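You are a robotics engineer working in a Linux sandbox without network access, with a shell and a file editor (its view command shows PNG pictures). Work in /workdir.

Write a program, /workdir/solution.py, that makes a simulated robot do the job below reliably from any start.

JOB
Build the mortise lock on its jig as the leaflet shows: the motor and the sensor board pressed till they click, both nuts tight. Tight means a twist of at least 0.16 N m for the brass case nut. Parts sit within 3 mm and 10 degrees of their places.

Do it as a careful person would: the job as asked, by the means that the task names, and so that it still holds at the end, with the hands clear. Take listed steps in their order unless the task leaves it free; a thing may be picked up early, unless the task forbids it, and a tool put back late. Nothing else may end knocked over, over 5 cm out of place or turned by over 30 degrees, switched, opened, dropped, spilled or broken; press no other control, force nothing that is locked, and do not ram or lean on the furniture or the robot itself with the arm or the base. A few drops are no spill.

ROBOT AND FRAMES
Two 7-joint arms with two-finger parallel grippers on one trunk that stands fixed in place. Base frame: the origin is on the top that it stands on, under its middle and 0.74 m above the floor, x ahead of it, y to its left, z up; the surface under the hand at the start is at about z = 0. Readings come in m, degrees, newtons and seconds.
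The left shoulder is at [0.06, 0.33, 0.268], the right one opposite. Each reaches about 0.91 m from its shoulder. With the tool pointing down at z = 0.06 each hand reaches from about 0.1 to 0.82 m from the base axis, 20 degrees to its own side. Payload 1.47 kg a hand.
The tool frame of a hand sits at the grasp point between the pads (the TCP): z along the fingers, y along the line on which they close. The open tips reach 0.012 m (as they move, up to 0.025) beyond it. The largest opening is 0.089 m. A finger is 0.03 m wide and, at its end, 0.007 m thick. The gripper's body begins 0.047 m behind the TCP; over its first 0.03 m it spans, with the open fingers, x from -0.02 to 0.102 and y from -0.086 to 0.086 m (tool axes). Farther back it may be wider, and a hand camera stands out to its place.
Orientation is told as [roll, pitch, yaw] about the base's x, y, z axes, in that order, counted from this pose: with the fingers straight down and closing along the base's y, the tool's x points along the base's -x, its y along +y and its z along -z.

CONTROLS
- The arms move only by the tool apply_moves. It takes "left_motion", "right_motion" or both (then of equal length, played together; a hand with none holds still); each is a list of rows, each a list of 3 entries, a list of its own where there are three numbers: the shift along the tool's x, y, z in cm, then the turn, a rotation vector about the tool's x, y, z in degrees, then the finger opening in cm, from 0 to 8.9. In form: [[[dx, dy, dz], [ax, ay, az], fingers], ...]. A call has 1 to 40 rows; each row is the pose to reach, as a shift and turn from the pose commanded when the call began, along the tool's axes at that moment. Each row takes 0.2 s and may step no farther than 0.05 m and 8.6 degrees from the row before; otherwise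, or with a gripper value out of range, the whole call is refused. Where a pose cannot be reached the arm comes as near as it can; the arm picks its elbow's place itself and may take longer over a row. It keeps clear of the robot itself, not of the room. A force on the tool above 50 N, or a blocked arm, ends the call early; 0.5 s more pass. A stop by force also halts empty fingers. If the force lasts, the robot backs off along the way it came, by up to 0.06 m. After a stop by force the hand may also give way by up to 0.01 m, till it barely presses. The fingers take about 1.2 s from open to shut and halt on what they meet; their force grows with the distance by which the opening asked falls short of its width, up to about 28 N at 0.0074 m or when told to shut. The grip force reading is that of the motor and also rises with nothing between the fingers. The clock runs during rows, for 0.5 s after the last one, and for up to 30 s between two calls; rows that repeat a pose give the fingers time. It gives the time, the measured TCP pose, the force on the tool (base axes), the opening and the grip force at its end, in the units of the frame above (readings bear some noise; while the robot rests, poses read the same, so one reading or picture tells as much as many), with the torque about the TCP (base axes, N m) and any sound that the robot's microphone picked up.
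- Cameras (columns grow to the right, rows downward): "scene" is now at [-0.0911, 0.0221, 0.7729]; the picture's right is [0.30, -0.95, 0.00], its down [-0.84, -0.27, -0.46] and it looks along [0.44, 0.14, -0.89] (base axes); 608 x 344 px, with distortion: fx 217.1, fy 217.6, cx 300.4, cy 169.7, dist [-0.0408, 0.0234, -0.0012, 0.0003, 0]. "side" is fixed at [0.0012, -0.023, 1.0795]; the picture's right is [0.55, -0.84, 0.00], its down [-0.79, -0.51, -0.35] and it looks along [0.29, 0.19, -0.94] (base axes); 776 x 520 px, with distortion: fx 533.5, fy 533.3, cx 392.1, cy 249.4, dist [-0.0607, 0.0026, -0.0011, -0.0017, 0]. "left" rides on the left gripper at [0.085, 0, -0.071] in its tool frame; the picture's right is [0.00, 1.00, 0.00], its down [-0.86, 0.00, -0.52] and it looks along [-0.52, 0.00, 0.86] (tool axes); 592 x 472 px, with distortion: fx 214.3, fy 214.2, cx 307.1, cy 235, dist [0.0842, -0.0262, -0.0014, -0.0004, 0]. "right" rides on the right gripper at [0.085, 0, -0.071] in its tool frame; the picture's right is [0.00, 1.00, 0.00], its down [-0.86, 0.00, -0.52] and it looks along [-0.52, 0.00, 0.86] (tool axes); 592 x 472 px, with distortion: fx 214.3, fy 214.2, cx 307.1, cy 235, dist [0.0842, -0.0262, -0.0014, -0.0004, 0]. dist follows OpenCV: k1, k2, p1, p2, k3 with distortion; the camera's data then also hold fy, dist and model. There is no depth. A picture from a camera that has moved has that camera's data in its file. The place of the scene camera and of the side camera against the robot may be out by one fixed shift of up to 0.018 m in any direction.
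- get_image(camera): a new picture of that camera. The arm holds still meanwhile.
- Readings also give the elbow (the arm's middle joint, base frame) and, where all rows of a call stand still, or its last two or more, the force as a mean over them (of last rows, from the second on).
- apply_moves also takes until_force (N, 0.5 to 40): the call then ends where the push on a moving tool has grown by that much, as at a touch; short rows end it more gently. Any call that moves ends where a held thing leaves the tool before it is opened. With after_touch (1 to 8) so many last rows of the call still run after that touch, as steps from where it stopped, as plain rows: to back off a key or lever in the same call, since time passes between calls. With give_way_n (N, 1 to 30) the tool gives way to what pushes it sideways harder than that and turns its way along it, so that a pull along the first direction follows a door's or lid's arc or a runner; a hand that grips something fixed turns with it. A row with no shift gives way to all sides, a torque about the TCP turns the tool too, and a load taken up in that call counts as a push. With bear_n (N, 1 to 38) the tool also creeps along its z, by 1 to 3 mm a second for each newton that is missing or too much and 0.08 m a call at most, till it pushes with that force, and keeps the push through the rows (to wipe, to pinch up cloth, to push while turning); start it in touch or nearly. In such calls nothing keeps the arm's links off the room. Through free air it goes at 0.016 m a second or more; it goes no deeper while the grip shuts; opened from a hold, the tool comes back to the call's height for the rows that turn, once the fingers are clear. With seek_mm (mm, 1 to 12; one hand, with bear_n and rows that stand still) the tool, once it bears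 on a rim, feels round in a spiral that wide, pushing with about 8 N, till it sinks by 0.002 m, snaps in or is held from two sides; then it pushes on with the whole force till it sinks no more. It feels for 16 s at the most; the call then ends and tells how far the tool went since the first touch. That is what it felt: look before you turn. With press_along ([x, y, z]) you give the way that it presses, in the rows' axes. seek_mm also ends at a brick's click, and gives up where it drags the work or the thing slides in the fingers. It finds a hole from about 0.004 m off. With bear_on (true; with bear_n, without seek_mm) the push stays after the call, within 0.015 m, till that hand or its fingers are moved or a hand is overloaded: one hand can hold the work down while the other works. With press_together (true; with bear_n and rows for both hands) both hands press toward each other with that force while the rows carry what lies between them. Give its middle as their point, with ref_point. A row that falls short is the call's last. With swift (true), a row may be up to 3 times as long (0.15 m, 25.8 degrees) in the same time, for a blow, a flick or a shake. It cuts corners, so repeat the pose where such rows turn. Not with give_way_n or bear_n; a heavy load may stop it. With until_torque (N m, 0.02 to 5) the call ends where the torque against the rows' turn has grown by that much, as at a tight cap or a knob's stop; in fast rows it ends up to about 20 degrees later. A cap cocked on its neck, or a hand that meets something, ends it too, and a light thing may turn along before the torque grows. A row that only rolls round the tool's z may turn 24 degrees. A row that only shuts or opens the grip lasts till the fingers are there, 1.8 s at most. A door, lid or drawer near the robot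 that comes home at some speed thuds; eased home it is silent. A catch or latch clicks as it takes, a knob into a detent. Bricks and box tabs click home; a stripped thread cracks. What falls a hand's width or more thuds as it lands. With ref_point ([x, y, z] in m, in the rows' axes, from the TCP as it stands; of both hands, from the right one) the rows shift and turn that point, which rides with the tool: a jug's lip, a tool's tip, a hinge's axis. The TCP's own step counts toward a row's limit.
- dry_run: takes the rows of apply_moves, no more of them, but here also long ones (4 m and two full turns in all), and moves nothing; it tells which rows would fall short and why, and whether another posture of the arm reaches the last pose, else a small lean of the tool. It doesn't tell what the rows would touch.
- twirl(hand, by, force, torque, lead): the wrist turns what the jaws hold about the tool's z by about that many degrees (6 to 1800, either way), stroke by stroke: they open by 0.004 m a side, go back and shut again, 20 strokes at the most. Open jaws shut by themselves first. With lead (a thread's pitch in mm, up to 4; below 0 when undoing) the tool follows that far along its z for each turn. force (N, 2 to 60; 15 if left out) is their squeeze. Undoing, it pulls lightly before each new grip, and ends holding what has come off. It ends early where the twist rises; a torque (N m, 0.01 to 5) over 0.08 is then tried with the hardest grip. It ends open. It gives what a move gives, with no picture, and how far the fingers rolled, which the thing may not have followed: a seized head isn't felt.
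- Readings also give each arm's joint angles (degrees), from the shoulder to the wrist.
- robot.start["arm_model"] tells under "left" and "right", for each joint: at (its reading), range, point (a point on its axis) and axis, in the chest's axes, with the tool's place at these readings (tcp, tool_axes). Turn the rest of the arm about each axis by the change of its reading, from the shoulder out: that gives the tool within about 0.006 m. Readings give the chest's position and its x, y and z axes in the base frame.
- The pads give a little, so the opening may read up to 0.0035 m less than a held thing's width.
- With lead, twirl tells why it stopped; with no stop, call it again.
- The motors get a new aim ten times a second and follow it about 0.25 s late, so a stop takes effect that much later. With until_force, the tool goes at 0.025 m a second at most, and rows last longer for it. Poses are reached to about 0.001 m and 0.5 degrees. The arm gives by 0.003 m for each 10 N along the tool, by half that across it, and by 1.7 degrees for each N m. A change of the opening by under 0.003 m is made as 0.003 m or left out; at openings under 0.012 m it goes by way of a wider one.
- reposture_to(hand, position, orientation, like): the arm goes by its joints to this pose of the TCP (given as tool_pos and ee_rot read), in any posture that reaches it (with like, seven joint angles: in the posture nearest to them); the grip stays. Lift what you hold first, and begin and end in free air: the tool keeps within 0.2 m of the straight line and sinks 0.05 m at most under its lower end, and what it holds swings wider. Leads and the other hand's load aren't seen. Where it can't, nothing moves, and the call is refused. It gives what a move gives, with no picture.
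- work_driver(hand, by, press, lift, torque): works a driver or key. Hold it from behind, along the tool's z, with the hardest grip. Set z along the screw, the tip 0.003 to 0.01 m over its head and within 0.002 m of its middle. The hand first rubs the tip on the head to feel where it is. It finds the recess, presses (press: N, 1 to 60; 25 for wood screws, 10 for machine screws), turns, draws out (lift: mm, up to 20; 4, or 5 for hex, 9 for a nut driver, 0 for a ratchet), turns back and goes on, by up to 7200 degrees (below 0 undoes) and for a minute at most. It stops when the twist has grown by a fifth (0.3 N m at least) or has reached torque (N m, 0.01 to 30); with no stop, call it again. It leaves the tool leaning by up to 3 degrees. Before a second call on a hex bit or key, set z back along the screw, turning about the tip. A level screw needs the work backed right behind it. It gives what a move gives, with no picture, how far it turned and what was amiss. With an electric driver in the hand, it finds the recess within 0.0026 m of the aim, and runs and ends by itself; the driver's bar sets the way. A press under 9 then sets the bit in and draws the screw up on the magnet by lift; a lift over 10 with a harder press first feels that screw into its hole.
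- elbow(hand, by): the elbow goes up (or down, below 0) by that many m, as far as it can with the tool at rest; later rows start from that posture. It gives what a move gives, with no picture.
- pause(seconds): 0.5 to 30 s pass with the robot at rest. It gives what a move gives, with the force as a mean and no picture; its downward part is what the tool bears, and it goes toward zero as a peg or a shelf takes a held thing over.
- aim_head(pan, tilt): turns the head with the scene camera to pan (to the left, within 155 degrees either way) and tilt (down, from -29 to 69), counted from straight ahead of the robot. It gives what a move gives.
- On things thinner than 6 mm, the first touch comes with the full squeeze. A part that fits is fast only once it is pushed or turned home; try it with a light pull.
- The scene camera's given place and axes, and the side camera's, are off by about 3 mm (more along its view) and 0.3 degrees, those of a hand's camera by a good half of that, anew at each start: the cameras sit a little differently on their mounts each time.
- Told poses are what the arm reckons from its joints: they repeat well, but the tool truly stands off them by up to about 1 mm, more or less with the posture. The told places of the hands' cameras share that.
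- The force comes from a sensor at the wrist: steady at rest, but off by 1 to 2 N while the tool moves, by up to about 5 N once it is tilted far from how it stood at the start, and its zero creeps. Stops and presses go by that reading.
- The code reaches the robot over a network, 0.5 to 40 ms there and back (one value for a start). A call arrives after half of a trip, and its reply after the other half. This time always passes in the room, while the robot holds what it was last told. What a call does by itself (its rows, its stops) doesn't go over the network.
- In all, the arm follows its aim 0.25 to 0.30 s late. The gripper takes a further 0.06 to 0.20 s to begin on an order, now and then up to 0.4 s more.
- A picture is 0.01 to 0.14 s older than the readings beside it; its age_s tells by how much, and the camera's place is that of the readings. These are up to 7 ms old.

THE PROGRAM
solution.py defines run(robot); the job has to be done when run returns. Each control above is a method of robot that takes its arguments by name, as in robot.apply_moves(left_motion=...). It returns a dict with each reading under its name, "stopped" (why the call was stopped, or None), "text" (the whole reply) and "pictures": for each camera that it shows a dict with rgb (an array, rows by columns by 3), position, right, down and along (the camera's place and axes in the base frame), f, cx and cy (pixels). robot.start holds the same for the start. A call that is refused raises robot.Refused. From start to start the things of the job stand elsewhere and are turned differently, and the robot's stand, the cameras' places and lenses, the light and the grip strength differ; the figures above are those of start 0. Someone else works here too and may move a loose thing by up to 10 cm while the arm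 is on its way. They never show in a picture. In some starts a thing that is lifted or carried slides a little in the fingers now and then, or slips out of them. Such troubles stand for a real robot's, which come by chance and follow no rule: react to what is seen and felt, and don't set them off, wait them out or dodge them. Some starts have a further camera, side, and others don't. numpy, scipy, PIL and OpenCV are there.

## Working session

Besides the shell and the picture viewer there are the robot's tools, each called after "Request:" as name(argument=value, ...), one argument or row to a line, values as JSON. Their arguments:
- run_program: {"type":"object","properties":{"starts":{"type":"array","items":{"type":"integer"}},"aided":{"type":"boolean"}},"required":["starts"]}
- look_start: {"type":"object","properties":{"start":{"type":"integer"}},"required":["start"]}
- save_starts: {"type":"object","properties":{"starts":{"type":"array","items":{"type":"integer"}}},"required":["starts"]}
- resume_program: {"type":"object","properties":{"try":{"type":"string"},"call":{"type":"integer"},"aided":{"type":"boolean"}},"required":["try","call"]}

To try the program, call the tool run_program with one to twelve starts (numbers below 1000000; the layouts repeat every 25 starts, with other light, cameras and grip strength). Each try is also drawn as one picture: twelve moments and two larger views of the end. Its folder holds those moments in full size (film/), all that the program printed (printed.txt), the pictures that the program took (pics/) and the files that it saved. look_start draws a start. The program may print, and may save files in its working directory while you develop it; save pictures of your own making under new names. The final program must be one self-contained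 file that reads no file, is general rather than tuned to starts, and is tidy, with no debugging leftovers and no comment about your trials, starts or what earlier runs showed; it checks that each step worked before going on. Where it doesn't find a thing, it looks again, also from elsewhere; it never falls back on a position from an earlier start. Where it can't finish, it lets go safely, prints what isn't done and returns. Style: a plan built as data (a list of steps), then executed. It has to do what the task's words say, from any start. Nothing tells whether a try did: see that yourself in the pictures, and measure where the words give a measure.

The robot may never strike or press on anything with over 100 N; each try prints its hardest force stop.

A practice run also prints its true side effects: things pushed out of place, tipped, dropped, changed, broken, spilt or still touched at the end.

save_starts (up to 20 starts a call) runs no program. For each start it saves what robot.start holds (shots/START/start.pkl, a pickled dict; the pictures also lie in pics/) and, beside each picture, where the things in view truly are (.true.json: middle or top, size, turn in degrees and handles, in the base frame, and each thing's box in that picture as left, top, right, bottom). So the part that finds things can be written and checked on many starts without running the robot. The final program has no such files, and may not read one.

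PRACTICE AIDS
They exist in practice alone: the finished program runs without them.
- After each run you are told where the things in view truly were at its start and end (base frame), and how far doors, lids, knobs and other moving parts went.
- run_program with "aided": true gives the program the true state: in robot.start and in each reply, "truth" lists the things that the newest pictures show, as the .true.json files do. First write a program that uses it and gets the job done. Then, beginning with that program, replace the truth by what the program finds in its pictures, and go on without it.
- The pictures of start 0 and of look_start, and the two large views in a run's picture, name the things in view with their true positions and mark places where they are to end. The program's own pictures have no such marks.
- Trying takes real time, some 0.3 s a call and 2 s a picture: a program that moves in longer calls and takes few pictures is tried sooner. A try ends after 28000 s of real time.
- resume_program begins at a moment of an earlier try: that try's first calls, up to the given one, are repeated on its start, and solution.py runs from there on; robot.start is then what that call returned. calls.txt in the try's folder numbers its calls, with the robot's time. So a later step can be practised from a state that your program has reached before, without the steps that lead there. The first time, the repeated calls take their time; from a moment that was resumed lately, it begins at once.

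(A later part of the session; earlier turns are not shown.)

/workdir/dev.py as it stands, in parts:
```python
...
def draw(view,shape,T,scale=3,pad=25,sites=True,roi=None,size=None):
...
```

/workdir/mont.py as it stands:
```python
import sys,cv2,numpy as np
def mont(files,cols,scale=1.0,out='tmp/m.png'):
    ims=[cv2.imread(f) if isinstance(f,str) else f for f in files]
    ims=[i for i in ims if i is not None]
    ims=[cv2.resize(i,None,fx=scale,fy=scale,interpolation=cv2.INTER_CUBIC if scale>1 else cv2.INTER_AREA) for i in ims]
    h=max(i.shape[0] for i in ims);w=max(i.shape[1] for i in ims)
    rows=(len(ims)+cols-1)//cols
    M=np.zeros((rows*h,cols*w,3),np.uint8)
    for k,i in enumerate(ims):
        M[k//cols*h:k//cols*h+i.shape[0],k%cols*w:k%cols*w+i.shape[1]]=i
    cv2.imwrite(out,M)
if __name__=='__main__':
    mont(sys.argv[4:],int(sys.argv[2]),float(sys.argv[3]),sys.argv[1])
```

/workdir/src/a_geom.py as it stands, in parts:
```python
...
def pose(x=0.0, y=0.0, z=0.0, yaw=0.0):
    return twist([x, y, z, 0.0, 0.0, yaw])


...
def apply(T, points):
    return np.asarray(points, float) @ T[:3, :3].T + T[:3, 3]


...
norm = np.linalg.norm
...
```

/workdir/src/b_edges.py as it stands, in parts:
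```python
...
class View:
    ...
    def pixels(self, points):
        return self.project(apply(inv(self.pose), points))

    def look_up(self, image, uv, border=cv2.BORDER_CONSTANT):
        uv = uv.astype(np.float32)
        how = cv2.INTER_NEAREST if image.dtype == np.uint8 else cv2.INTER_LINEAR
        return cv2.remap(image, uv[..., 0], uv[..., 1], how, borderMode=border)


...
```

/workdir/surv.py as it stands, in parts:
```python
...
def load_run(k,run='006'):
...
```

```bash
cd /workdir && cat src/c_models.py && cat exp/arm0.py && cat dev.py surv.py
```

```text
# ---------------------------------------------------------------- the things on the table

def block(x0, x1, y0, y1, z0, z1, colour='', **how):
    return Piece(box(x0, x1, y0, y1, z0, z1), colour, **how)


def drum(r, z0, z1, colour):
    return Piece(prism(disc(0, 0, r), z0, z1), colour)


def roller(r, y0, y1, z, colour):
    return Piece(np.array([[a, y, b] for y in (y0, y1) for a, b in disc(0, z, r, 16)]), colour, 'outline')


def pin(x, y, r, z0, z1):
    return Piece(np.r_[prism(disc(x, y, r, 12), z0, z1 - 1.2), level(disc(x, y, r - 1, 12), z1)], edges='outline')


def patch(outline, z, colour='', shade=0):
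    return Piece(level(outline, z), colour, shade=shade, flat=True)


def hole(x, y, r, z, shade=-1):
    return patch(disc(x, y, r, 16), z, shade=shade)


def rail(x0, x1, y0, y1, height=4.9):
    """A low wall with a ridge along its longer side."""
    dx, dy = (1, 0) if x1 - x0 < y1 - y0 else (0, 1)
    ridge = level(rect(x0 + dx, x1 - dx, y0 + dy, y1 - dy), height)
    return Piece(np.r_[box(x0, x1, y0, y1, 0, height - 1.2), ridge], 'black', 'outline', -1)


def tumbler(colour, tab):
    return [block(-10.8, 10.8, -23.8, 23.8, 0, 3.8, colour), block(-15.1, -10.8, tab - 4.2, tab + 4.2, 0, 3.8, colour),
            hole(0, -16, 3.7, 3.8, 0), hole(0, 12, 4.7, 3.8, 0)]


def gear(r, colour):
    return [drum(r, 0, 10.1, colour), drum(6.9, 10.1, 16, colour), hole(0, 0, 2.9, 16)]


# The jig's frame: origin on the middle of the case's floor, y toward the faceplate.
FLOOR = 15.0
FACEPLATE, FACEPLATE_TOP = 48.8, 23.0
POSTS, POST_TOP = ((-36, 35), (29, -38)), 31.0
RING, TUMBLER_PIN, SMALL_PIN, LARGE_PIN = (-36, -1), (4, -21), (62, 14), (46, -11)

JIG = Shape(
    [Piece(prism(rounded(-134.6, 134.6, -68.5, 70.7, 6), -FLOOR, -3.4), 'orange'),
     block(-99.8, 99.8, -48.7, FACEPLATE, -3.4, 0, 'grey', edges='top'),
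     block(-119.4, 119.4, FACEPLATE, 51.5, -3.4, FACEPLATE_TOP, edges='top'),
     patch(rect(-40.2, 40.2, -66.3, -54.1), -3.2, 'white', 1),
     Piece(np.r_[prism(disc(*RING, 15.5), 0, 3.5), level(disc(*RING, 14.5), 4.7)], edges='outline', shade=-1),
     rail(-79.5, -60.5, -44.5, -41.6, 8.5), rail(34, 58, 29.5, 32.5), rail(70, 88, -42.4, -39.5),
     pin(-54, 6.8, 2.5, 0, 14.4), pin(*TUMBLER_PIN, 3, 0, 19.2)]
    + [pin(x, y, 2.5, 0, 18.3) for x, y in (SMALL_PIN, LARGE_PIN)]
    + [pin(x, y, 2.9, 0, POST_TOP) for x, y in POSTS]
    + [rail(x - 1.46, x + 1.46, y0, y1) for x, y0, y1 in (
        (-84, 30, FACEPLATE), (-56, 30, FACEPLATE), (-78, -41.6, 4.9), (-62, -41.6, 4.9),
        (-15, 28, FACEPLATE), (23, 28, FACEPLATE), (29.1, 33.1, FACEPLATE), (62.9, 33.1, FACEPLATE),
        (67.1, -34.9, -9.1), (90.9, -34.9, -9.1))]
    + [block(x - 8, x + 8, y0, y1, -3.4, 14.4, 'white') for x in (-111.9, 111.9) for y0, y1 in ((36.9, 48.7), (53, 61.8))]
    + [Piece(np.array([[a, 48.7, 0.3], [b, 48.7, 0.3], [b, 48.7, 15.5], [a, 48.7, 15.5]]), shade=-1, flat=True)
       for a, b in ((-82.5, -57.5), (-13.5, 21.5))])

SHAPES = {name: Shape(pieces) for name, pieces in {
    'spring': [roller(5.4, -12.7, 12.7, 5.5, 'red')],
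    'latch bolt': [Piece(np.r_[box(-12, 12, 10.9, 31.1, 0, 2), level(rect(-12, 12, 10.9, 19), 14)], 'brass'),
                   block(-5.9, 5.9, -31.1, 10.9, 0, 9.2, 'brass'), block(-5.9, 5.9, -31.1, -23.9, 9.2, 16.6, 'brass')],
    'dead bolt': [block(-16.9, 16.9, 22, 44, 0, 13.6, 'steel'), block(-12.9, 12.9, -44, 22, 0, 3.9, 'steel'),
                  pin(0, 2.9, 2.9, 3.9, 17.5),
                  patch(np.r_[disc(0, -25, 3.4, 16)[:9], disc(0, -35.6, 3.4, 16)[np.r_[8:16, 0]]], 3.9)],
    'follower': [drum(12.2, 0, 18.8, 'bronze'), block(-39, -11.8, -3.9, 3.9, 12, 16.9, 'bronze'),
                 patch(rect(-4.25, 4.25, -4.25, 4.25), 18.8, shade=-1)],
    'brass tumbler': tumbler('brass', 18.7),
    'blue tumbler': tumbler('blue', 6.6),
    'copper tumbler': tumbler('orange', -5.6),
    'sensor board': [block(-15.2, 15.2, -7.2, 7.2, 0, 2.9, 'green', edges='top'),
                     block(-7.3, 12.9, -4.8, 4.8, 2.9, 14.3, 'black'), block(-12.3, -7.3, -2.8, 2.8, 6.5, 14, 'red')],
    'motor': [Piece(np.r_[prism(rounded(-10, 10, -31.5, -9, 3), 0, 14.4), level(rounded(-8.6, 8.6, -30.1, -10.4, 2), 15.8)], 'steel'),
              block(-10, 10, -9, 7.3, 0, 15.8, 'white'), roller(2.9, 7.3, 31.5, 9.5, 'brass')],
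    'black gear': gear(11.9, 'black'),
    'white gear': gear(17, 'white'),
    'sleeve': [drum(6.45, 0, 20, 'yellow'), hole(0, 0, 3.5, 20)],
    'cover': [block(-100, 100, -49, 48.3, 0, 18.5, 'grey'),
              Piece(np.r_[prism(rounded(-8.7, 16.8, -20.7, 18.8, 5), 18.5, 26.8),
                          level(rounded(-7.2, 15.3, -19.2, 17.3, 3.5), 28.3)], 'grey'),
              patch(rect(43, 89.2, 1.9, 24.2), 18.5, 'white', 1), hole(*RING, 7.5, 18.5, 0)]
             + [hole(x, y, 3.8, 18.5, 0) for x, y in POSTS],
    'nut': [drum(11.8, 0, 18, 'brass'), hole(0, 0, 3.3, 18)],
    'bar': [block(-4, 4, -4, 4, 0, 64, 'black')],
}.items()}
import pickle,time
np.set_printoptions(precision=2,suppress=True,linewidth=200)
DOWN=np.diag([-1.,1,-1,1])
def hand_pose(x,y,z,yaw,lean=(0,0)):
    return pose(x,y,z)@twist([0,0,0,lean[0],lean[1],0])@pose(yaw=yaw)@DOWN
def split(T):
    up=-T[:3,2];ax=np.array([-up[1],up[0]]);s=norm(ax);lean=ax/max(s,1e-9)*np.degrees(np.arctan2(s,up[2]))
    return T[:3,3].copy(),yaw_of(twist([0,0,0,-lean[0],-lean[1],0])@T@DOWN),lean
LOG=[]
class Arm:
    def __init__(s,robot,side):
        s.r=robot;s.side=side;s.base=np.array([60,330 if side=='left' else -330.]);s.take(robot.start);s.aim=s.T.copy();s.gap=89
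    def take(s,d):
        s.d=d;T=np.eye(4);T[:3,:3]=Rotation.from_euler('xyz',d[s.side+'_ee_rot'],degrees=True).as_matrix();T[:3,3]=1000*np.array(d[s.side+'_tool_pos'])
        s.T=T@DOWN;s.q=np.array(d[s.side+'_joint angles']);s.F=np.array(d[s.side+'_ft_force']);s.w=1000*d[s.side+'_opening'];s.p=T[:3,3];return d
    def az(s,p): return np.degrees(np.arctan2(p[1]-s.base[1],p[0]-s.base[0]))
    def route(s,A,B,step=40,turn=8.3):
        p,y0,l0=split(A);q,y1,l1=split(B);a0,a1=s.az(p),s.az(q)
        y0=a0+(y0-a0)%360;y1=a1+(y1-a1)%360;r0,r1=norm(p[:2]-s.base),norm(q[:2]-s.base)
        L=norm([r1-r0,max(r0,r1)*np.radians(a1-a0),q[2]-p[2]])
        n=max(1,int(np.ceil(max(L/step,np.hypot(abs(y1-y0),norm(l1-l0))*1.05/turn))));out=[]
        for t in np.arange(1,n+1)/n:
            a=np.radians(a0+(a1-a0)*t);x=p+(q-p)*t
            if L>100: x[:2]=s.base+(r0+(r1-r0)*t)*np.array([np.cos(a),np.sin(a)])
            out.append(hand_pose(*x,y0+(y1-y0)*t,l0+(l1-l0)*t))
        return out
    def rows(s,poses):
        v=[untwist(inv(s.aim)@T) for T in poses]
        return {s.side+'_motion':[[(x[:3]/10).tolist(),x[3:].tolist(),s.gap/10] for x in v]}
    def play(s,poses,**kw):
        while poses:
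            part,poses=poses[:40],poses[40:]
            d=s.take(s.r.apply_moves(**s.rows(part),**kw));s.aim=part[-1]
            e=untwist(inv(s.aim)@s.T)
            if d['stopped'] or norm(e[:3])>4 or norm(e[3:])>2:
                if not kw: print('STOP',d['stopped'],e,s.q,d['text'].split('\n')[-1][:200])
                s.aim=s.T.copy();return False
        return True
    def go(s,B,gap=None,step=40,turn=8.3,hold=0,**kw):
        if gap is not None:s.gap=gap
        return s.play(s.route(s.aim,B,step,turn)+[B]*hold,**kw)
    def to(s,x,y,z,yaw,lean=(0,0),**kw): return s.go(hand_pose(x,y,z,yaw,lean),**kw)
    def by(s,x=0,y=0,z=0,**kw): return s.go(pose(x,y,z)@s.aim,**kw)
    def roll(s,yaw):
        p,y,l=split(s.aim);return s.go(hand_pose(*p,yaw,l),turn=23)
    def dry(s,*goals):
        P=[];A=s.aim
        for B in goals: P+=s.route(A,B,100,40);A=B
        return s.r.dry_run(**s.rows(P))['text']
    def elbow(s,by=0.3):
        t=s.d['t'];s.take(s.r.elbow(hand=s.side,by=by));print('elbow',s.q,s.d['t']-t,untwist(inv(s.aim)@s.T),s.d['text'].split('\n')[-1][:150])
    def pic(s,tag='',cam=None):
        d=s.r.get_image(camera=cam or s.side);c=dict(d['pictures'][cam or s.side])
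        c.update(side=cam or s.side,tag=tag,T=s.T,q=s.q,w=s.w,truth=d.get('truth'));LOG.append(c);return c
def save(name='log.pkl'): pickle.dump(LOG,open(name,'wb'))
import glob,pickle
for f in sorted(glob.glob('/workdir/src/*.py')): exec(compile(open(f).read(),f,'exec'))
from mont import mont
np.set_printoptions(precision=2,suppress=True,linewidth=200)
def draw(view,shape,T,scale=3,pad=25,sites=True,roi=None,size=None):
    C=inv(view.pose)@T
    s=Sites(view,shape,C,2.0,spacing=3.0)
    uv=view.project(apply(C,shape.points))
    x0,y0=np.maximum(uv.min(0)-pad,0).astype(int);x1,y1=np.minimum(uv.max(0)+pad,[view.width,view.height]).astype(int)
    if roi: x0,y0,x1,y1=roi
    if size: scale=size/max(x1-x0,y1-y0,1)
    if x1-x0<2 or y1-y0<2: return np.zeros((10,10,3),np.uint8)
    im=cv2.resize(view.rgb[y0:y1,x0:x1,::-1].astype(np.uint8),None,fx=scale,fy=scale,interpolation=cv2.INTER_CUBIC)
    if sites:
        for p in s.uv:
            q=(p-[x0,y0]+0.5)*scale-0.5
            cv2.circle(im,(int(q[0]*16),int(q[1]*16)),16,(255,0,255),-1,cv2.LINE_AA,4)
    return im
def static_mask(rgbs):
    sd=np.std(np.array(rgbs,np.float32),0).mean(2); mean=np.mean(rgbs,(0,3))
    m=(np.max(rgbs,(0,3))<95); m[405:]=1
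    m=cv2.dilate(cv2.morphologyEx(m.astype(np.uint8),cv2.MORPH_CLOSE,np.ones((25,25))),np.ones((9,9)))
    return (1-m).astype(np.uint8)
def model_fit(build,params,views,T0,poseprior,fixed=(),sig=1.5,iters=(5,3,2,2,2),perview=(0.15,0.05),verbose=True):
    """joint fit of model parameters, object pose and small per-view corrections"""
    names=[k for k in params if k not in fixed];P=dict(params);T=T0.copy();nv=len(views);D=np.zeros((nv,6));Tt=np.zeros(6)
    for width in iters:
        shape=Shape(build(P));n=len(names)+6+6*nv
        dV=[(np.concatenate([p.points for p in build({**P,k:P[k]+0.02})])-shape.points) for k in names]
        Js=[];S=[]
        for vi,v in enumerate(views):
            C=twist(D[vi])@inv(v.pose)@T
            s=Sites(v,shape,C,width);S.append(s);J=np.zeros((len(s.t),n))
            for k,dv in enumerate(dV):
                dp=dv[shape.i[s.edge]]*(1-s.t[:,None])+dv[shape.j[s.edge]]*s.t[:,None]
                if np.any(dp): J[:,k]=((v.project(apply(C,s.points+dp))-s.uv)*s.normal).sum(1)/0.02
            for k,d in enumerate(0.02*np.eye(6)):
                J[:,len(names)+k]=s.shift(C@twist(d))/0.02
                J[:,len(names)+6+6*vi+k]=s.shift(twist(d)@C)/0.02
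            Js.append(J)
        J=np.concatenate(Js);off=np.concatenate([s.offset for s in S]);st=np.concatenate([s.strength for s in S]);ln=np.concatenate([s.length for s in S])
        prior=np.r_[[sig]*len(names),np.maximum(poseprior,1e-3),([perview[0]]*3+[perview[1]]*3)*nv]
        cur=np.r_[[P[k]-params[k] for k in names],Tt,D.ravel()];x=np.zeros(n)
        for sigma in np.geomspace(width/2,0.55,8):
            miss=off-(J@x)[:,None];like=st*np.exp(-0.5*(miss/sigma)**2);share=like/(like.sum(1,keepdims=True)+0.25);w=ln/5/sigma**2
            H=(J.T*w*share.sum(1))@J+np.diag(prior**-2.)
            x=x+np.linalg.solve(H,J.T@(w*(share*miss).sum(1))-(x+cur)/prior**2)
        for k,nm in enumerate(names):P[nm]+=x[k]
        T=T@twist(x[len(names):len(names)+6]);Tt+=x[len(names):len(names)+6];D+=x[len(names)+6:].reshape(nv,6)
    sd=np.sqrt(np.diag(np.linalg.inv(H)))
    match=(st*np.exp(-0.5*(miss/0.7)**2)).max(1)@ln/ln.sum()
    if verbose:
        print('match',round(match,3),'pose',untwist(T))
        print(', '.join(f'{k}={P[k]:.2f}'+(f'(±{sd[i]:.1f})' if sd[i]>0.12 else '') for i,k in enumerate(names)))
    return P,T,D
from dev import *
mask=np.load('tmp/mask.npy')
NAME={'brass latch bolt':'latch bolt','red bolt spring':'spring','bronze follower':'follower','steel dead bolt':'dead bolt','brass tumbler plate':'brass tumbler','blue tumbler plate':'blue tumbler','copper tumbler plate':'copper tumbler','large white gear':'white gear','small black gear':'black gear','yellow spacer sleeve':'sleeve','mortise case cover':'cover','square handle bar':'bar','brass case nut':'nut','worm drive motor':'motor','bolt sensor board':'sensor board'}
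def tpose(t):
    n=NAME[t['name']];c=np.array(t['centre'])*1000;sh=SHAPES[n];mid=(sh.points.min(0)+sh.points.max(0))/2
    return n,pose(c[0],c[1],t['foot_top_z'][0]*1000,t['yaw'])@pose(-mid[0],-mid[1])
def load_run(k,run='006'):
    L=pickle.load(open(f'runs/{run}_start{k}/log.pkl','rb'));V=[];tr={}
    for c in L:
        v=View(c);v.tag=c['tag'];v.side=c['side'];v.tool=c['T']
        if c['side'] in('left','right'):v.free=mask
        V.append(v)
        for t in c['truth']:
            if t['name'] in NAME: tr[(t['name'],tuple(t['centre']))]=tpose(t)
    for side in ('right','left'):
        vs=[v for v in V if v.side==side and v.tag=='jig']
        fs=[fit_pose(JIG,vs,pose(304+dx,170+dy,15,-90),[5,5,2,0,0,1],10) for dx in (-8,0,8) for dy in (-16,-8,0,8,16)]
        J=max(fs,key=lambda f:f.match).pose;J[2,3]=15
        f=fit_edges(JIG,vs,lambda x:[twist(x[6:])@inv(v.told)@J@twist(x[:6]) for v in vs],[3,3,.01,.05,.05,1,2,2,2,.25,.25,.25],8)
        f=fit_edges(JIG,vs,lambda x:[twist(x[6:])@inv(v.told)@J@twist(x[:6]) for v in vs],[3,3,.01,.05,.05,1,2,2,2,.25,.25,.25],4,start=f.x)
        J=J@twist(f.x[:6]);print(k,side,untwist(J),f.x[6:],round(f.match,2))
        for v in V:
            if v.side==side:v.pose=v.told@inv(twist(f.x[6:]))
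    return V,list(tr.values()),J
if __name__=='__main__':
    for k in (1,7,8,9):
        V,tr,J=load_run(k)
        pickle.dump(([v.pose for v in V],tr,J),open(f'tmp/surv{k}.pkl','wb'))
```

```bash
cd /workdir && cat exp/e6.py fit3.py fit2.py mont.py view.py; ls shots shots/0 shots/0/pics start0/pics runs/006_start1 runs/006_start1/film tmp; cat shots/0/pics/*scene*.true.json | head -80
```

```text
def run(robot):
    L=Arm(robot,'left');R=Arm(robot,'right')
    for k,c in robot.start['pictures'].items(): LOG.append(dict(c,side=k,tag='start',T={'left':L.T,'right':R.T}.get(k),w=88.7,truth=robot.start['truth']))
    def st(A,az,r,z=220):
        a=np.radians(az);A.go(hand_pose(*(A.base+r*np.array([np.cos(a),np.sin(a)])),z,az+180),hold=1);A.pic('survey')
    L.by(z=30);R.by(z=30)
    L.to(200,620,330,-115)
    for az,r in ((55,440),(25,440),(-5,400),(10,240),(45,250),(65,330)): st(R,az,r)
    J=[304,170]
    for yaw in (180,-90,0): R.to(*J,90,yaw,hold=1);R.pic('jig')
    R.by(z=130);R.to(330,-400,250,165)
    for az,r in ((70,250),(55,430),(33,440),(11,440),(-15,430),(-40,400),(-45,240),(-5,230),(35,240)): st(L,az,r)
    for yaw in (180,90,-90): L.to(*J,90,yaw,hold=1);L.pic('jig')
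    L.by(z=130);L.to(200,620,300,-115)
    save()
    m=[t for t in robot.start['truth'] if 'motor' in t['name']]
    if m and abs(m[0]['centre'][0]-0.27)<0.002 and abs(m[0]['centre'][1]+0.173)<0.002:
        R.to(375,230,120,-90,gap=0)
        for yaw in (-90,-135,-160,180):
            for d in (2,6,9,12,16,21):
                R.to(385,230,38+24.5-d if d>2 else 90,yaw);R.to(385,230,38+24.5-d,yaw)
                R.to(350,230,38+24.5-d,yaw,step=1,until_force=3)
                print('touch',yaw,d,R.p,R.F,R.w);R.by(x=5)
            R.by(z=40)
        R.to(353,230,75,-90);R.to(353,230,50,-90,step=1,until_force=3);print('top',R.p,R.F);R.by(z=60)
from surv import *
class O:
    def __init__(s,p): s.__dict__.update(p)
V,tr,J=load_run(9)
H=[v for v in V if v.side in('left','right')]
def carton(p):
    o=O(p);return [block(-o.x,o.x,-o.y,o.y,0,o.h)]
def stand(p):
    o=O(p);return [Piece(np.array([[x,y,z] for x in (-o.x,o.x) for y,z in ((0,0),(o.y0,o.z0),(o.y1,o.z1),(o.y2,0))]))]
def tray(p):
    o=O(p);return [Piece(prism(rounded(-o.x,o.x,-o.y,o.y,5),0,o.h))]
ims=[]
for b,P,T,ix in ((carton,dict(x=130,y=78,h=110),pose(645,600,0,-93),(2,14,15,16)),(carton,dict(x=80,y=60,h=90),pose(650,-300,0,-86),(1,4,5,6)),
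    (stand,dict(x=213,y0=1,z0=8,y1=165,z1=262,y2=195),pose(520,180,0,-88),(1,2,16,5)),(tray,dict(x=134,y=37.5,h=8),pose(417,460,0,-90),(14,15,16,17))):
    P,T,D=model_fit(b,P,H,T,[8,8,0.01,0.01,0.01,2],sig=8,iters=(14,10,7,5,3,2),perview=(0.4,0.1))
    ims+=[draw(V[i],Shape(b(P)),T,size=420,pad=10) for i in ix]
mont(ims,4,1,'tmp/m.png')
mont([draw(V[i],JIG,J,size=900,pad=5) for i in (22,11)],2,1,'tmp/m2.png')
for n,T in tr:
    if 'tumb' in n or n=='bar': print(n,untwist(inv(pose(*untwist(Tt:=pose(417,460,0,-90))[:3],-90))@T))
from fitparts import *
def worm(y0,y1,z,r): return Piece(np.array([[x,y,zz] for y in (y0,y1) for x,zz in disc(0,z,r,12)]),edges='outline')
def motor(p):
    o=O(p)
    return [Piece(prism(rounded(-o.cw,o.cw,o.c0,o.c1,2.5),0,o.ch)),Piece(box(-o.gw,o.gw,o.c1,o.g1,0,o.gh)),worm(o.g1,o.w1,o.wz,o.wr),Piece(level(rect(-o.sw,o.sw,o.s0,o.s1),o.ch),flat=True,shade=-1)]
L5=pickle.load(open('runs/005_start8/log.pkl','rb'))
V=[View(c) for c in L5]
for v in V:v.free=mask
P=dict(cw=10,c0=-31.5,c1=-9,ch=15,gw=10,g1=7.5,gh=16,w1=31.5,wz=8,wr=3.2,sw=8,s0=-30,s1=-27)
T=pose(270,-173,0,129);sh=Shape(motor(P))
f=fit_edges(sh,V,lambda x:[twist(x[6:])@inv(v.told)@T@twist(x[:6]) for v in V],[2,2,.01,.01,.01,2,2,2,2,.2,.2,.2],6);print(f.x,f.match)
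for v in V:v.pose=v.told@inv(twist(f.x[6:]))
P,T,D=model_fit(motor,P,V,T@twist(f.x[:6]),[2,2,2,0.1,0.1,2],fixed=('gh','w1'),sig=1.5,iters=(4,3,2,2,2),perview=(0.2,0.08))
ims=[draw(V[i],Shape(motor(P)),T,size=300,pad=6) for i in (0,1,2,4)]
# fingers
def tipz(w): return -30+np.sqrt(55**2-(w/2-9)**2)
def fing(p,w):
    o=O(p);out=[];t=tipz(w)
    for s in (-1,1):
        def b(x,y0,y1,z0,z1,**k): return Piece(box(-x,x,*sorted((s*(w/2+y0),s*(w/2+y1))),t-z0,t-z1),edges='outline',shade=-1)
        out+=[b(o.px,o.pad,o.th,o.pl,0),b(o.qx,o.g,o.pad,o.ql,o.q0),b(o.rx,o.th,o.rt,60,o.r0)]
    return out
P=dict(px=16,pad=1.5,th=6,pl=40,qx=15,g=0,ql=38,q0=1,rx=8,rt=12,r0=12)
tool=np.eye(4);tool[:3,:3]=L4[0]['R'];tool[:3,3]=L4[0]['p']*1000
v0=mk(L4[0]);print('mount',untwist(inv(tool)@v0.told),untwist(inv(tool)@v0.pose))
for i in (0,2,4,7):
    c=L4[i];v=mk(c);v.free=np.ones_like(mask);v.free[325:]=0;tool=np.eye(4);tool[:3,:3]=c['R'];tool[:3,3]=c['p']*1000
    w=c['w']*1000
    Q,T,D=model_fit(lambda p:fing(p,w),P,[v],tool,[1.5,1.5,1.5,0.01,0.01,0.01],fixed=('px','pl','ql','rx','qx'),sig=1.5,iters=(4,3,2,2,2),perview=(0.01,0.01))
    print(w,untwist(inv(tool)@T));ims.append(draw(v,Shape(fing(Q,w)),T,size=400,roi=(170,240,320,390)))
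mont(ims,4,1,'tmp/m.png')
import sys,cv2,numpy as np
def mont(files,cols,scale=1.0,out='tmp/m.png'):
    ims=[cv2.imread(f) if isinstance(f,str) else f for f in files]
    ims=[i for i in ims if i is not None]
    ims=[cv2.resize(i,None,fx=scale,fy=scale,interpolation=cv2.INTER_CUBIC if scale>1 else cv2.INTER_AREA) for i in ims]
    h=max(i.shape[0] for i in ims);w=max(i.shape[1] for i in ims)
    rows=(len(ims)+cols-1)//cols
    M=np.zeros((rows*h,cols*w,3),np.uint8)
    for k,i in enumerate(ims):
        M[k//cols*h:k//cols*h+i.shape[0],k%cols*w:k%cols*w+i.shape[1]]=i
    cv2.imwrite(out,M)
if __name__=='__main__':
    mont(sys.argv[4:],int(sys.argv[2]),float(sys.argv[3]),sys.argv[1])
import pickle,numpy as np,cv2
from camlib import *
from mont import mont
def crop(c,P,half,out=440):
    cam=Cam(c);P=np.array(P,float)
    d=P-cam.p;D=np.linalg.norm(d);d/=D
    r=np.cross(cam.R[1],d);r/=np.linalg.norm(r);dn=np.cross(d,r)
    g=np.linspace(-half,half,out)
    U,V=np.meshgrid(g,g)
    Q=P+U[...,None]*r+V[...,None]*dn
    uv=cam.proj(Q.reshape(-1,3)).reshape(out,out,2).astype(np.float32)
    return cv2.remap(c['rgb'],uv[...,0],uv[...,1],cv2.INTER_CUBIC)[:,:,::-1].copy()
def ortho(c,z,x0,x1,y0,y1,s):
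    cam=Cam(c)
    U,V=np.meshgrid(np.arange(y1,y0,-s),np.arange(x1,x0,-s))
    Q=np.stack([V,U,np.full_like(U,z)],-1)
    uv=cam.proj(Q.reshape(-1,3)).reshape(*U.shape,2).astype(np.float32)
    return cv2.remap(c['rgb'],uv[...,0],uv[...,1],cv2.INTER_CUBIC)[:,:,::-1].copy()
runs/006_start1:
calls.txt
film
film.png
log.pkl
pics
printed.txt
solution.py

runs/006_start1/film:
00_0s.png
01_6s.png
02_12s.png
03_17s.png
04_25s.png
05_35s.png
06_46s.png
07_52s.png
08_57s.png
09_63s.png
10_68s.png
11_68s.png

shots:
0
1
10
11
2
3
4
5
6
7
8
9

shots/0:
pics
start.pkl

shots/0/pics:
000_left.json
000_left.png
000_left.true.json
000_right.json
000_right.png
000_right.true.json
000_scene.json
000_scene.png
000_scene.true.json
000_side.json
000_side.png
000_side.true.json

start0/pics:
000_left.json
000_left.png
000_right.json
000_right.png
000_scene.json
000_scene.png
000_side.json
000_side.png

tmp:
g1.png
g2.png
he0.pkl
jig.pkl
jig2.pkl
m.png
m2.png
m3.png
mask.npy
mask.png
surv1.pkl
surv7.pkl
surv8.pkl
surv9.pkl
{"time_s": 0.0, "things": [{"name": "brass latch bolt", "centre": [0.507, 0.427, 0.009], "size": [0.024, 0.062, 0.017], "yaw": -37.0, "tilt": 0, "foot_top_z": [0.0, 0.017], "box": [253, 109, 263, 120]}, {"name": "red bolt spring", "centre": [0.443, 0.237, 0.006], "size": [0.011, 0.026, 0.011], "yaw": -137.0, "tilt": 0, "foot_top_z": [0.0, 0.011]}, {"name": "bronze follower", "centre": [0.248, 0.515, 0.01], "size": [0.052, 0.025, 0.019], "yaw": -23.0, "tilt": 0, "foot_top_z": [0.0, 0.019]}, {"name": "steel dead bolt", "centre": [0.369, 0.696, 0.009], "size": [0.034, 0.088, 0.018], "yaw": 105.0, "tilt": 0, "foot_top_z": [0.0, 0.018], "box": [188, 116, 198, 132]}, {"name": "brass tumbler plate", "centre": [0.402, 0.358, 0.018], "size": [0.026, 0.048, 0.004], "yaw": -80.0, "tilt":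 0, "foot_top_z": [0.016, 0.02], "box": [259, 129, 267, 139]}, {"name": "blue tumbler plate", "centre": [0.393, 0.41, 0.018], "size": [0.026, 0.048, 0.004], "yaw": -80.0, "tilt": 0, "foot_top_z": [0.016, 0.02], "box": [248, 128, 255, 138]}, {"name": "copper tumbler plate", "centre": [0.384, 0.461, 0.018], "size": [0.026, 0.048, 0.004], "yaw": -80.0, "tilt": 0, "foot_top_z": [0.016, 0.02], "box": [236, 127, 244, 137]}, {"name": "large white gear", "centre": [0.228, -0.042, 0.008], "size": [0.034, 0.034, 0.016], "yaw": -8.0, "tilt": 0, "foot_top_z": [0.0, 0.016], "box": [338, 193, 348, 202]}, {"name": "small black gear", "centre": [0.427, -0.151, 0.008], "size": [0.024, 0.024, 0.016], "yaw": 179.0, "tilt": 0, "foot_top_z": [0.0, 0.016], "box": [376, 159, 383, 165]}, {"name": "yellow spacer sleeve", "centre": [0.384, 0.642, 0.01], "size": [0.013, 0.013, 0.02], "yaw": 157.0, "tilt": 0, "foot_top_z": [0.0, 0.02]}, {"name": "yellow spacer sleeve", "centre": [0.249, 0.409, 0.01], "size": [0.013, 0.013, 0.02], "yaw": -5.0, "tilt": 0, "foot_top_z": [0.0, 0.02]}, {"name": "mortise case cover", "centre": [0.427, 0.021, 0.014], "size": [0.2, 0.097, 0.028], "yaw": -97.0, "tilt": 0, "foot_top_z": [0.0, 0.029], "box": [313, 132, 365, 169]}, {"name": "square handle bar", "centre": [0.379, 0.586, 0.04], "size": [0.008, 0.008, 0.064], "yaw": -80.0, "tilt": 0, "foot_top_z": [0.008, 0.072], "box": [209, 117, 214, 125]}, {"name": "brass case nut", "centre": [0.475, -0.119, 0.009], "size": [0.024, 0.024, 0.018], "yaw": 1.0, "tilt": 0, "foot_top_z": [0.0, 0.018], "box": [370, 147, 377, 153]}, {"name": "brass case nut", "centre": [0.36, -0.202, 0.009], "size": [0.024, 0.024, 0.018], "yaw": -80.0, "tilt": 0, "foot_top_z": [0.0, 0.018], "box": [386, 175, 394, 182]}, {"name": "worm drive motor", "centre":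 [0.147, -0.217, 0.008], "size": [0.02, 0.063, 0.016], "yaw": -175.0, "tilt": 0, "foot_top_z": [0.0, 0.016], "box": [377, 227, 395, 235]}]}
```

View /workdir/start0/pics/000_side.png

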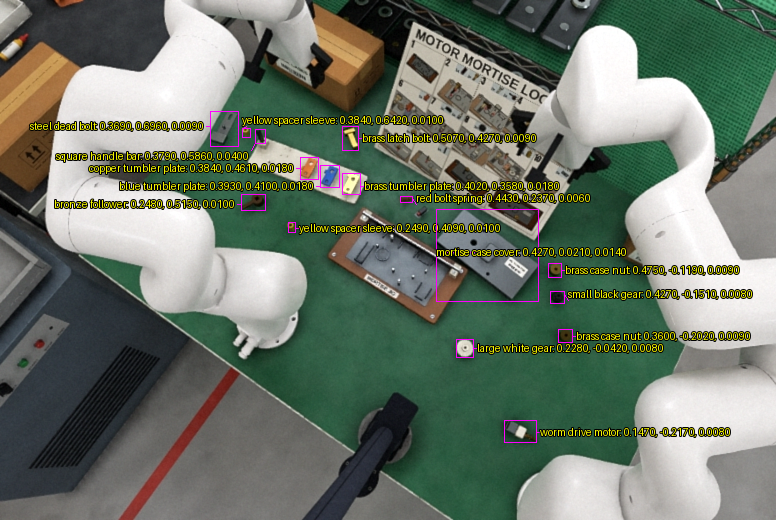

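```bash
cd /workdir && cat leaf.py; python -c "
from surv import *
V,tr,J=load_run(1)
mont([V[i].rgb[:,:,::-1].astype(np.uint8) for i in (4,5,6,7,8,9,13,14,15,16,17,22)],4,0.8,'tmp/m.png')
mont([draw(V[22],JIG,J,size=1100,pad=5,sites=False)],1,1,'tmp/m2.png')
"
```

```text
import cv2,glob,numpy as np
from camlib import *
fs=sorted(glob.glob('runs/002_start0/pics/0*_right.png'))[2:17]
C=[load(f) for f in fs]
def rect(c,bl,up,u0,u1,v0,v1,s):
    U,V=np.meshgrid(np.arange(u0,u1,s),np.arange(v1,v0,-s))
    P=bl+U[...,None]*np.array([0,-1,0])+V[...,None]*up
    uv=c.proj(P.reshape(-1,3)).reshape(*U.shape,2).astype(np.float32)
    return cv2.remap(c.rgb,uv[...,0],uv[...,1],cv2.INTER_LANCZOS4)[:,:,::-1]
bl=np.array([0.512,0.367,0.015]);up=np.array([0.54,0,0.842])
if __name__=='__main__':
    from mont import mont
    s=0.00014
    mont([rect(C[3],bl,up,0.085,0.175,0.165,0.265,s),rect(C[2],bl,up,0.165,0.255,0.165,0.265,s),rect(C[1],bl,up,0.245,0.335,0.165,0.265,s),rect(C[0],bl,up,0.325,0.415,0.165,0.265,s)],2,1,'tmp/m.png')
    mont([rect(C[6],bl,up,0.005,0.095,0.075,0.175,s),rect(C[6],bl,up,0.085,0.175,0.075,0.175,s),rect(C[7],bl,up,0.165,0.255,0.075,0.175,s),rect(C[8],bl,up,0.245,0.335,0.075,0.175,s)],2,1,'tmp/m2.png')
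    s=0.00018
    mont([rect(C[9],bl,up,0.315,0.425,0.075,0.175,s),rect(C[13],bl,up,0.0,0.16,-0.02,0.085,s),rect(C[12],bl,up,0.15,0.29,-0.02,0.085,s),rect(C[11],bl,up,0.28,0.42,-0.02,0.085,s)],2,1,'tmp/m3.png')
1 right [303.07 169.18  15.    -0.11   0.21 -90.02] [ 1.24 -0.26 -0.39 -0.06 -0.23 -0.19] 0.56
1 left [303.82 169.49  15.    -0.2    0.15 -90.  ] [-0.34 -1.97  0.41 -0.04 -0.07 -0.05] 0.66
```

View /workdir/tmp/m.png

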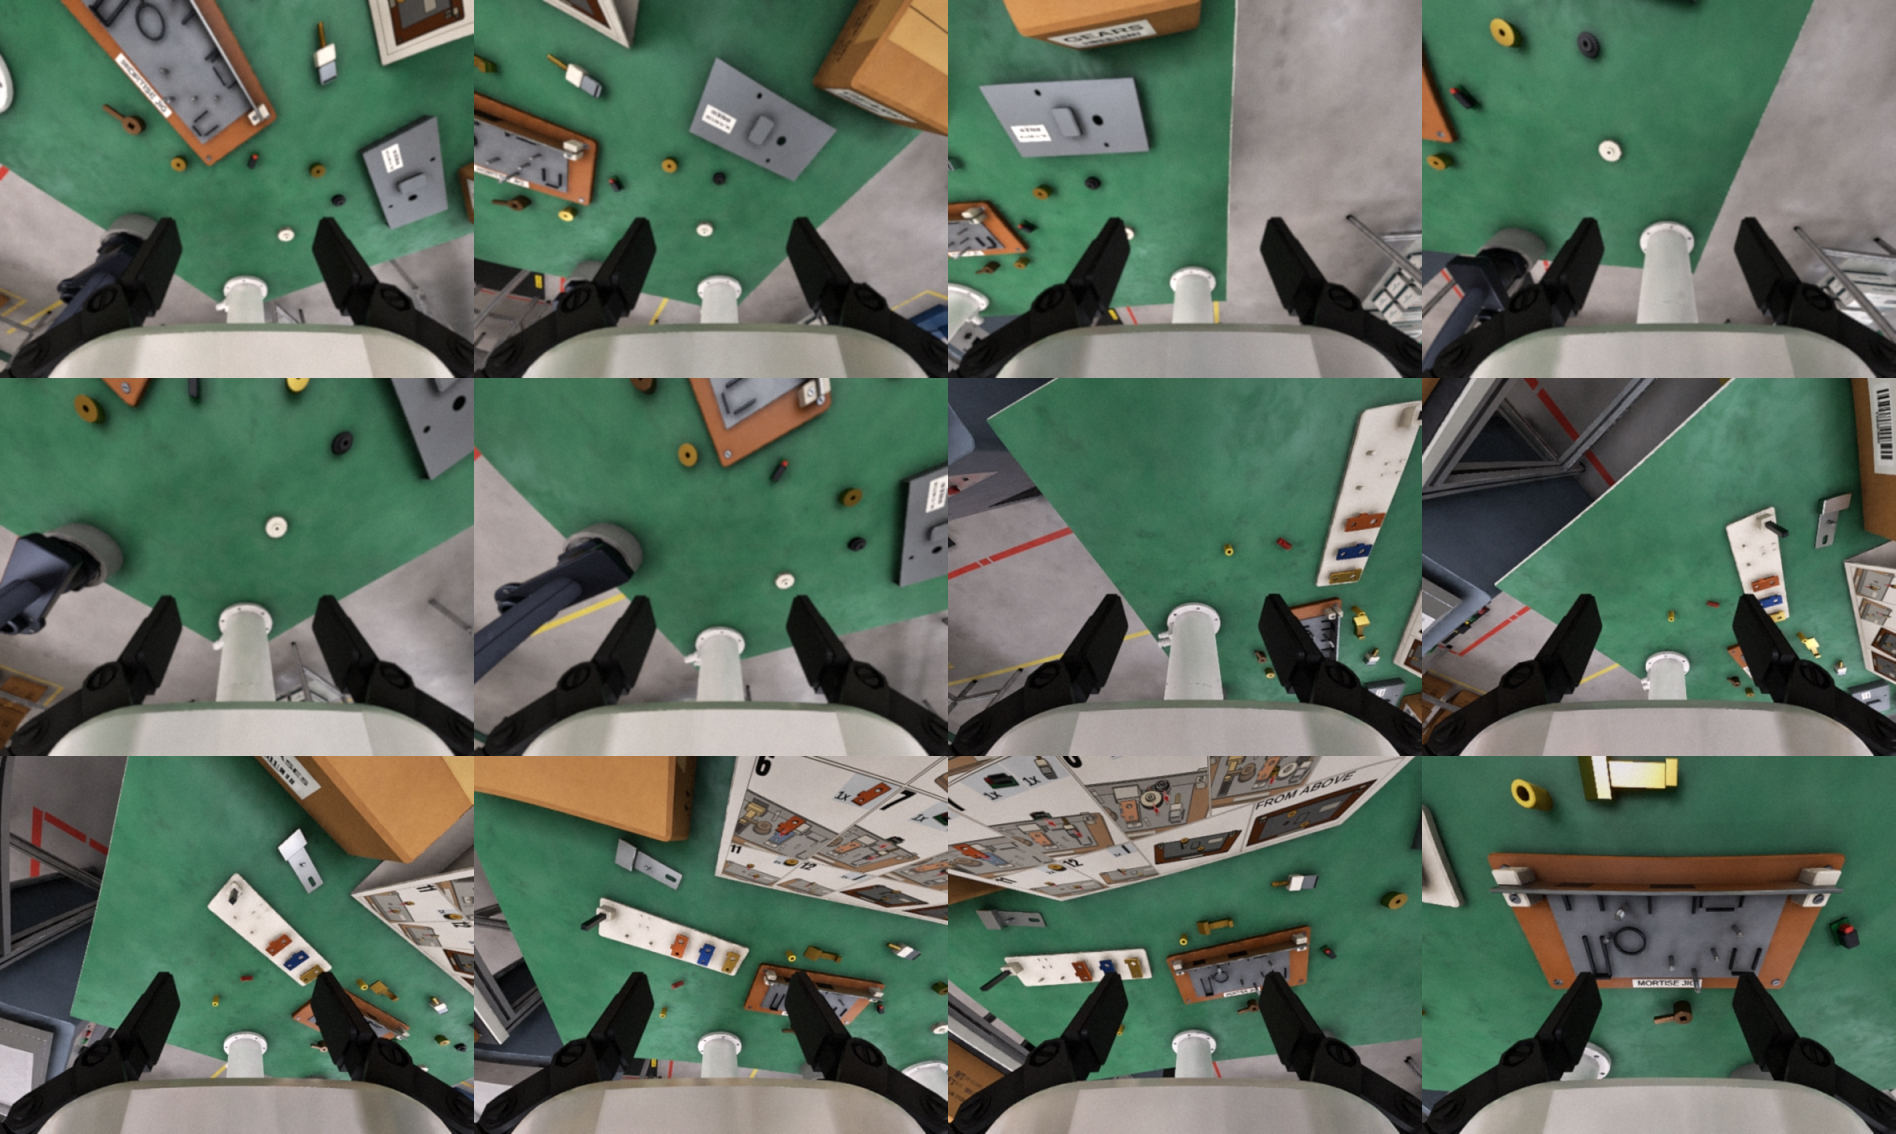

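View /workdir/tmp/m2.png

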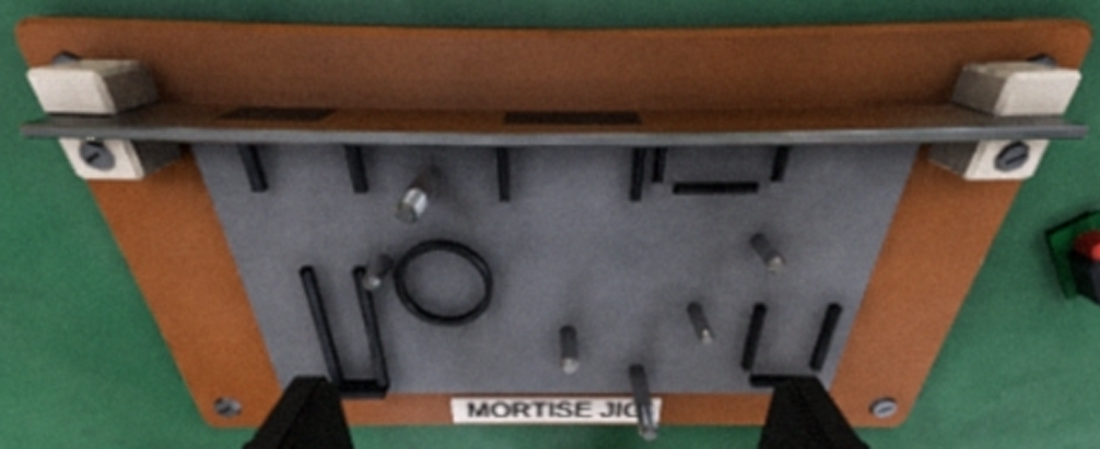

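```bash
cd /workdir && cat > colstat.py <<'EOF'
from surv import *
def tops(shape,step=1.5,inset=1.2):
    lo,hi=shape.points.min(0),shape.points.max(0)
    g=np.stack(np.meshgrid(np.arange(lo[0],hi[0],step),np.arange(lo[1],hi[1],step)),-1).reshape(-1,2)
    z=np.full(len(g),-99.);col=np.full(len(g),'',object)
    for p in shape.pieces:
        eq=ConvexHull(p.points[:,:2]).equations;d=(g@eq[:,:2].T+eq[:,2]).max(1);top=p.points[:,2].max()
        m=(d<inset)&(top>=z);z[m]=top;col[m]=np.where(d[m]<-inset,p.colour,'')
    k=col!='';return np.c_[g,z][k],col[k]
D={}
for k in (1,7,8,9):
    V,tr,J=load_run(k)
    for side in('left','right'):
        vs=[v for v in V if v.side==side and v.tag!='start']
        mats=[]
        for v in vs:
            im=v.rgb+4;u=np.log(im[...,0]/im[...,1]);w=np.log(im[...,2]/im[...,1]);m=(u<-0.3)&(w<-0.08)&(v.free>0)
            v.mat=np.median(im[m],0);mats.append(np.r_[v.mat,np.median(im[440:465,250:350].reshape(-1,3),0)])
            D.setdefault('mat',[]).append(np.log(im[cv2.erode(m.astype(np.uint8),np.ones((5,5)))>0][::50]/v.mat))
            for n,T in tr+[('jig',J)]:
                sh=JIG if n=='jig' else SHAPES[n];P,col=tops(sh,4 if n in('jig','cover') else 1.5);P=apply(T,P);d=P.mean(0)-v.pose[:3,3]
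                if norm(d[:2])>0.8*abs(d[2]):continue
                uv=v.pixels(P)[None];ok=v.look_up(v.free,uv)[0]>0;c=v.look_up(im,uv)[0]
                for cc in set(col): D.setdefault(n+':'+cc,[]).append(np.log(c[ok&(col==cc)]/v.mat))
        print(k,side,np.percentile(mats,[0,50,100],axis=0).round(0).tolist())
for n in sorted(D):
    a=np.concatenate(D[n]);
    if len(a):print(f'{n:26s}',len(a),'u',np.percentile(a[:,0]-a[:,1],[2,15,50,85,98]),'v',np.percentile(a[:,2]-a[:,1],[2,15,50,85,98]),'l',np.percentile(a.max(1)*0+np.log((np.exp(a)*[50,105,70]).max(1)/105),[2,15,50,85,98]))
pickle.dump(D,open('tmp/col.pkl','wb'))
EOF
python colstat.py | grep -v "^[0-9] [a-z]* \[[0-9][0-9][0-9]\."
```

```text
Traceback (most recent call last):
  File "/workdir/colstat.py", line 21, in <module>
    sh=JIG if n=='jig' else SHAPES[n];P,col=tops(sh,4 if n in('jig','cover') else 1.5);P=apply(T,P);d=P.mean(0)-v.pose[:3,3]
                                            ~~~~^^^^^^^^^^^^^^^^^^^^^^^^^^^^^^^^^^^^^^
  File "/workdir/colstat.py", line 7, in tops
    eq=ConvexHull(p.points[:,:2]).equations;d=(g@eq[:,:2].T+eq[:,2]).max(1);top=p.points[:,2].max()
       ~~~~~~~~~~^^^^^^^^^^^^^^^^
  File "scipy/spatial/_qhull.pyx", line 2492, in scipy.spatial._qhull.ConvexHull.__init__
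  File "scipy/spatial/_qhull.pyx", line 356, in scipy.spatial._qhull._Qhull.__init__
scipy.spatial._qhull.QhullError: QH6154 Qhull precision error: Initial simplex is flat (facet 1 is coplanar with the interior point)

While executing:  | qhull i Qt
Options selected for Qhull 2020.2.r 2020/08/31:
  run-id 1011008203  incidence  Qtriangulate  _pre-merge  _zero-centrum
  _max-width 25  Error-roundoff 7.1e-14  _one-merge 3.5e-13
  _near-inside 1.8e-12  Visible-distance 1.4e-13  U-max-coplanar 1.4e-13
  Width-outside 2.8e-13  _wide-facet 8.5e-13  _maxoutside 4.2e-13

The input to qhull appears to be less than 2 dimensional, or a
computation has overflowed.

Qhull could not construct a clearly convex simplex from points:
- p2(v3):   -58    49
- p1(v2):   -58    49
- p0(v1):   -82    49

The center point is coplanar with a facet, or a vertex is coplanar
with a neighboring facet.  The maximum round off error for
computing distances is 7.1e-14.  The center point, facets and distances
to the center point are as follows:

center point   -65.83     48.7

facet p1 p0 distance= 7.1e-15
facet p2 p0 distance= -7.1e-15
facet p2 p1 distance= -5.9

These points either have a maximum or minimum x-coordinate, or
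they maximize the determinant for k coordinates.  Trial points
are first selected from points that maximize a coordinate.

The min and max coordinates for each dimension are:
  0:     -82.5  -2.225e-308  difference= 82.5
  1:      48.7      48.7  difference=    0

If the input should be full dimensional, you have several options that
may determine an initial simplex:
  - use 'QJ'  to joggle the input and make it full dimensional
  - use 'QbB' to scale the points to the unit cube
  - use 'QR0' to randomly rotate the input for different maximum points
  - use 'Qs'  to search all points for the initial simplex
  - use 'En'  to specify a maximum roundoff error less than 7.1e-14.
  - trace execution with 'T3' to see the determinant for each point.

If the input is lower dimensional:
  - use 'QJ' to joggle the input and make it full dimensional
  - use 'Qbk:0Bk:0' to delete coordinate k from the input.  You should
    pick the coordinate with the least range.  The hull will have the
    correct topology.
  - determine the flat containing the points, rotate the points
    into a coordinate plane, and delete the other coordinates.
  - add one or more points to make the input full dimensional.
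```

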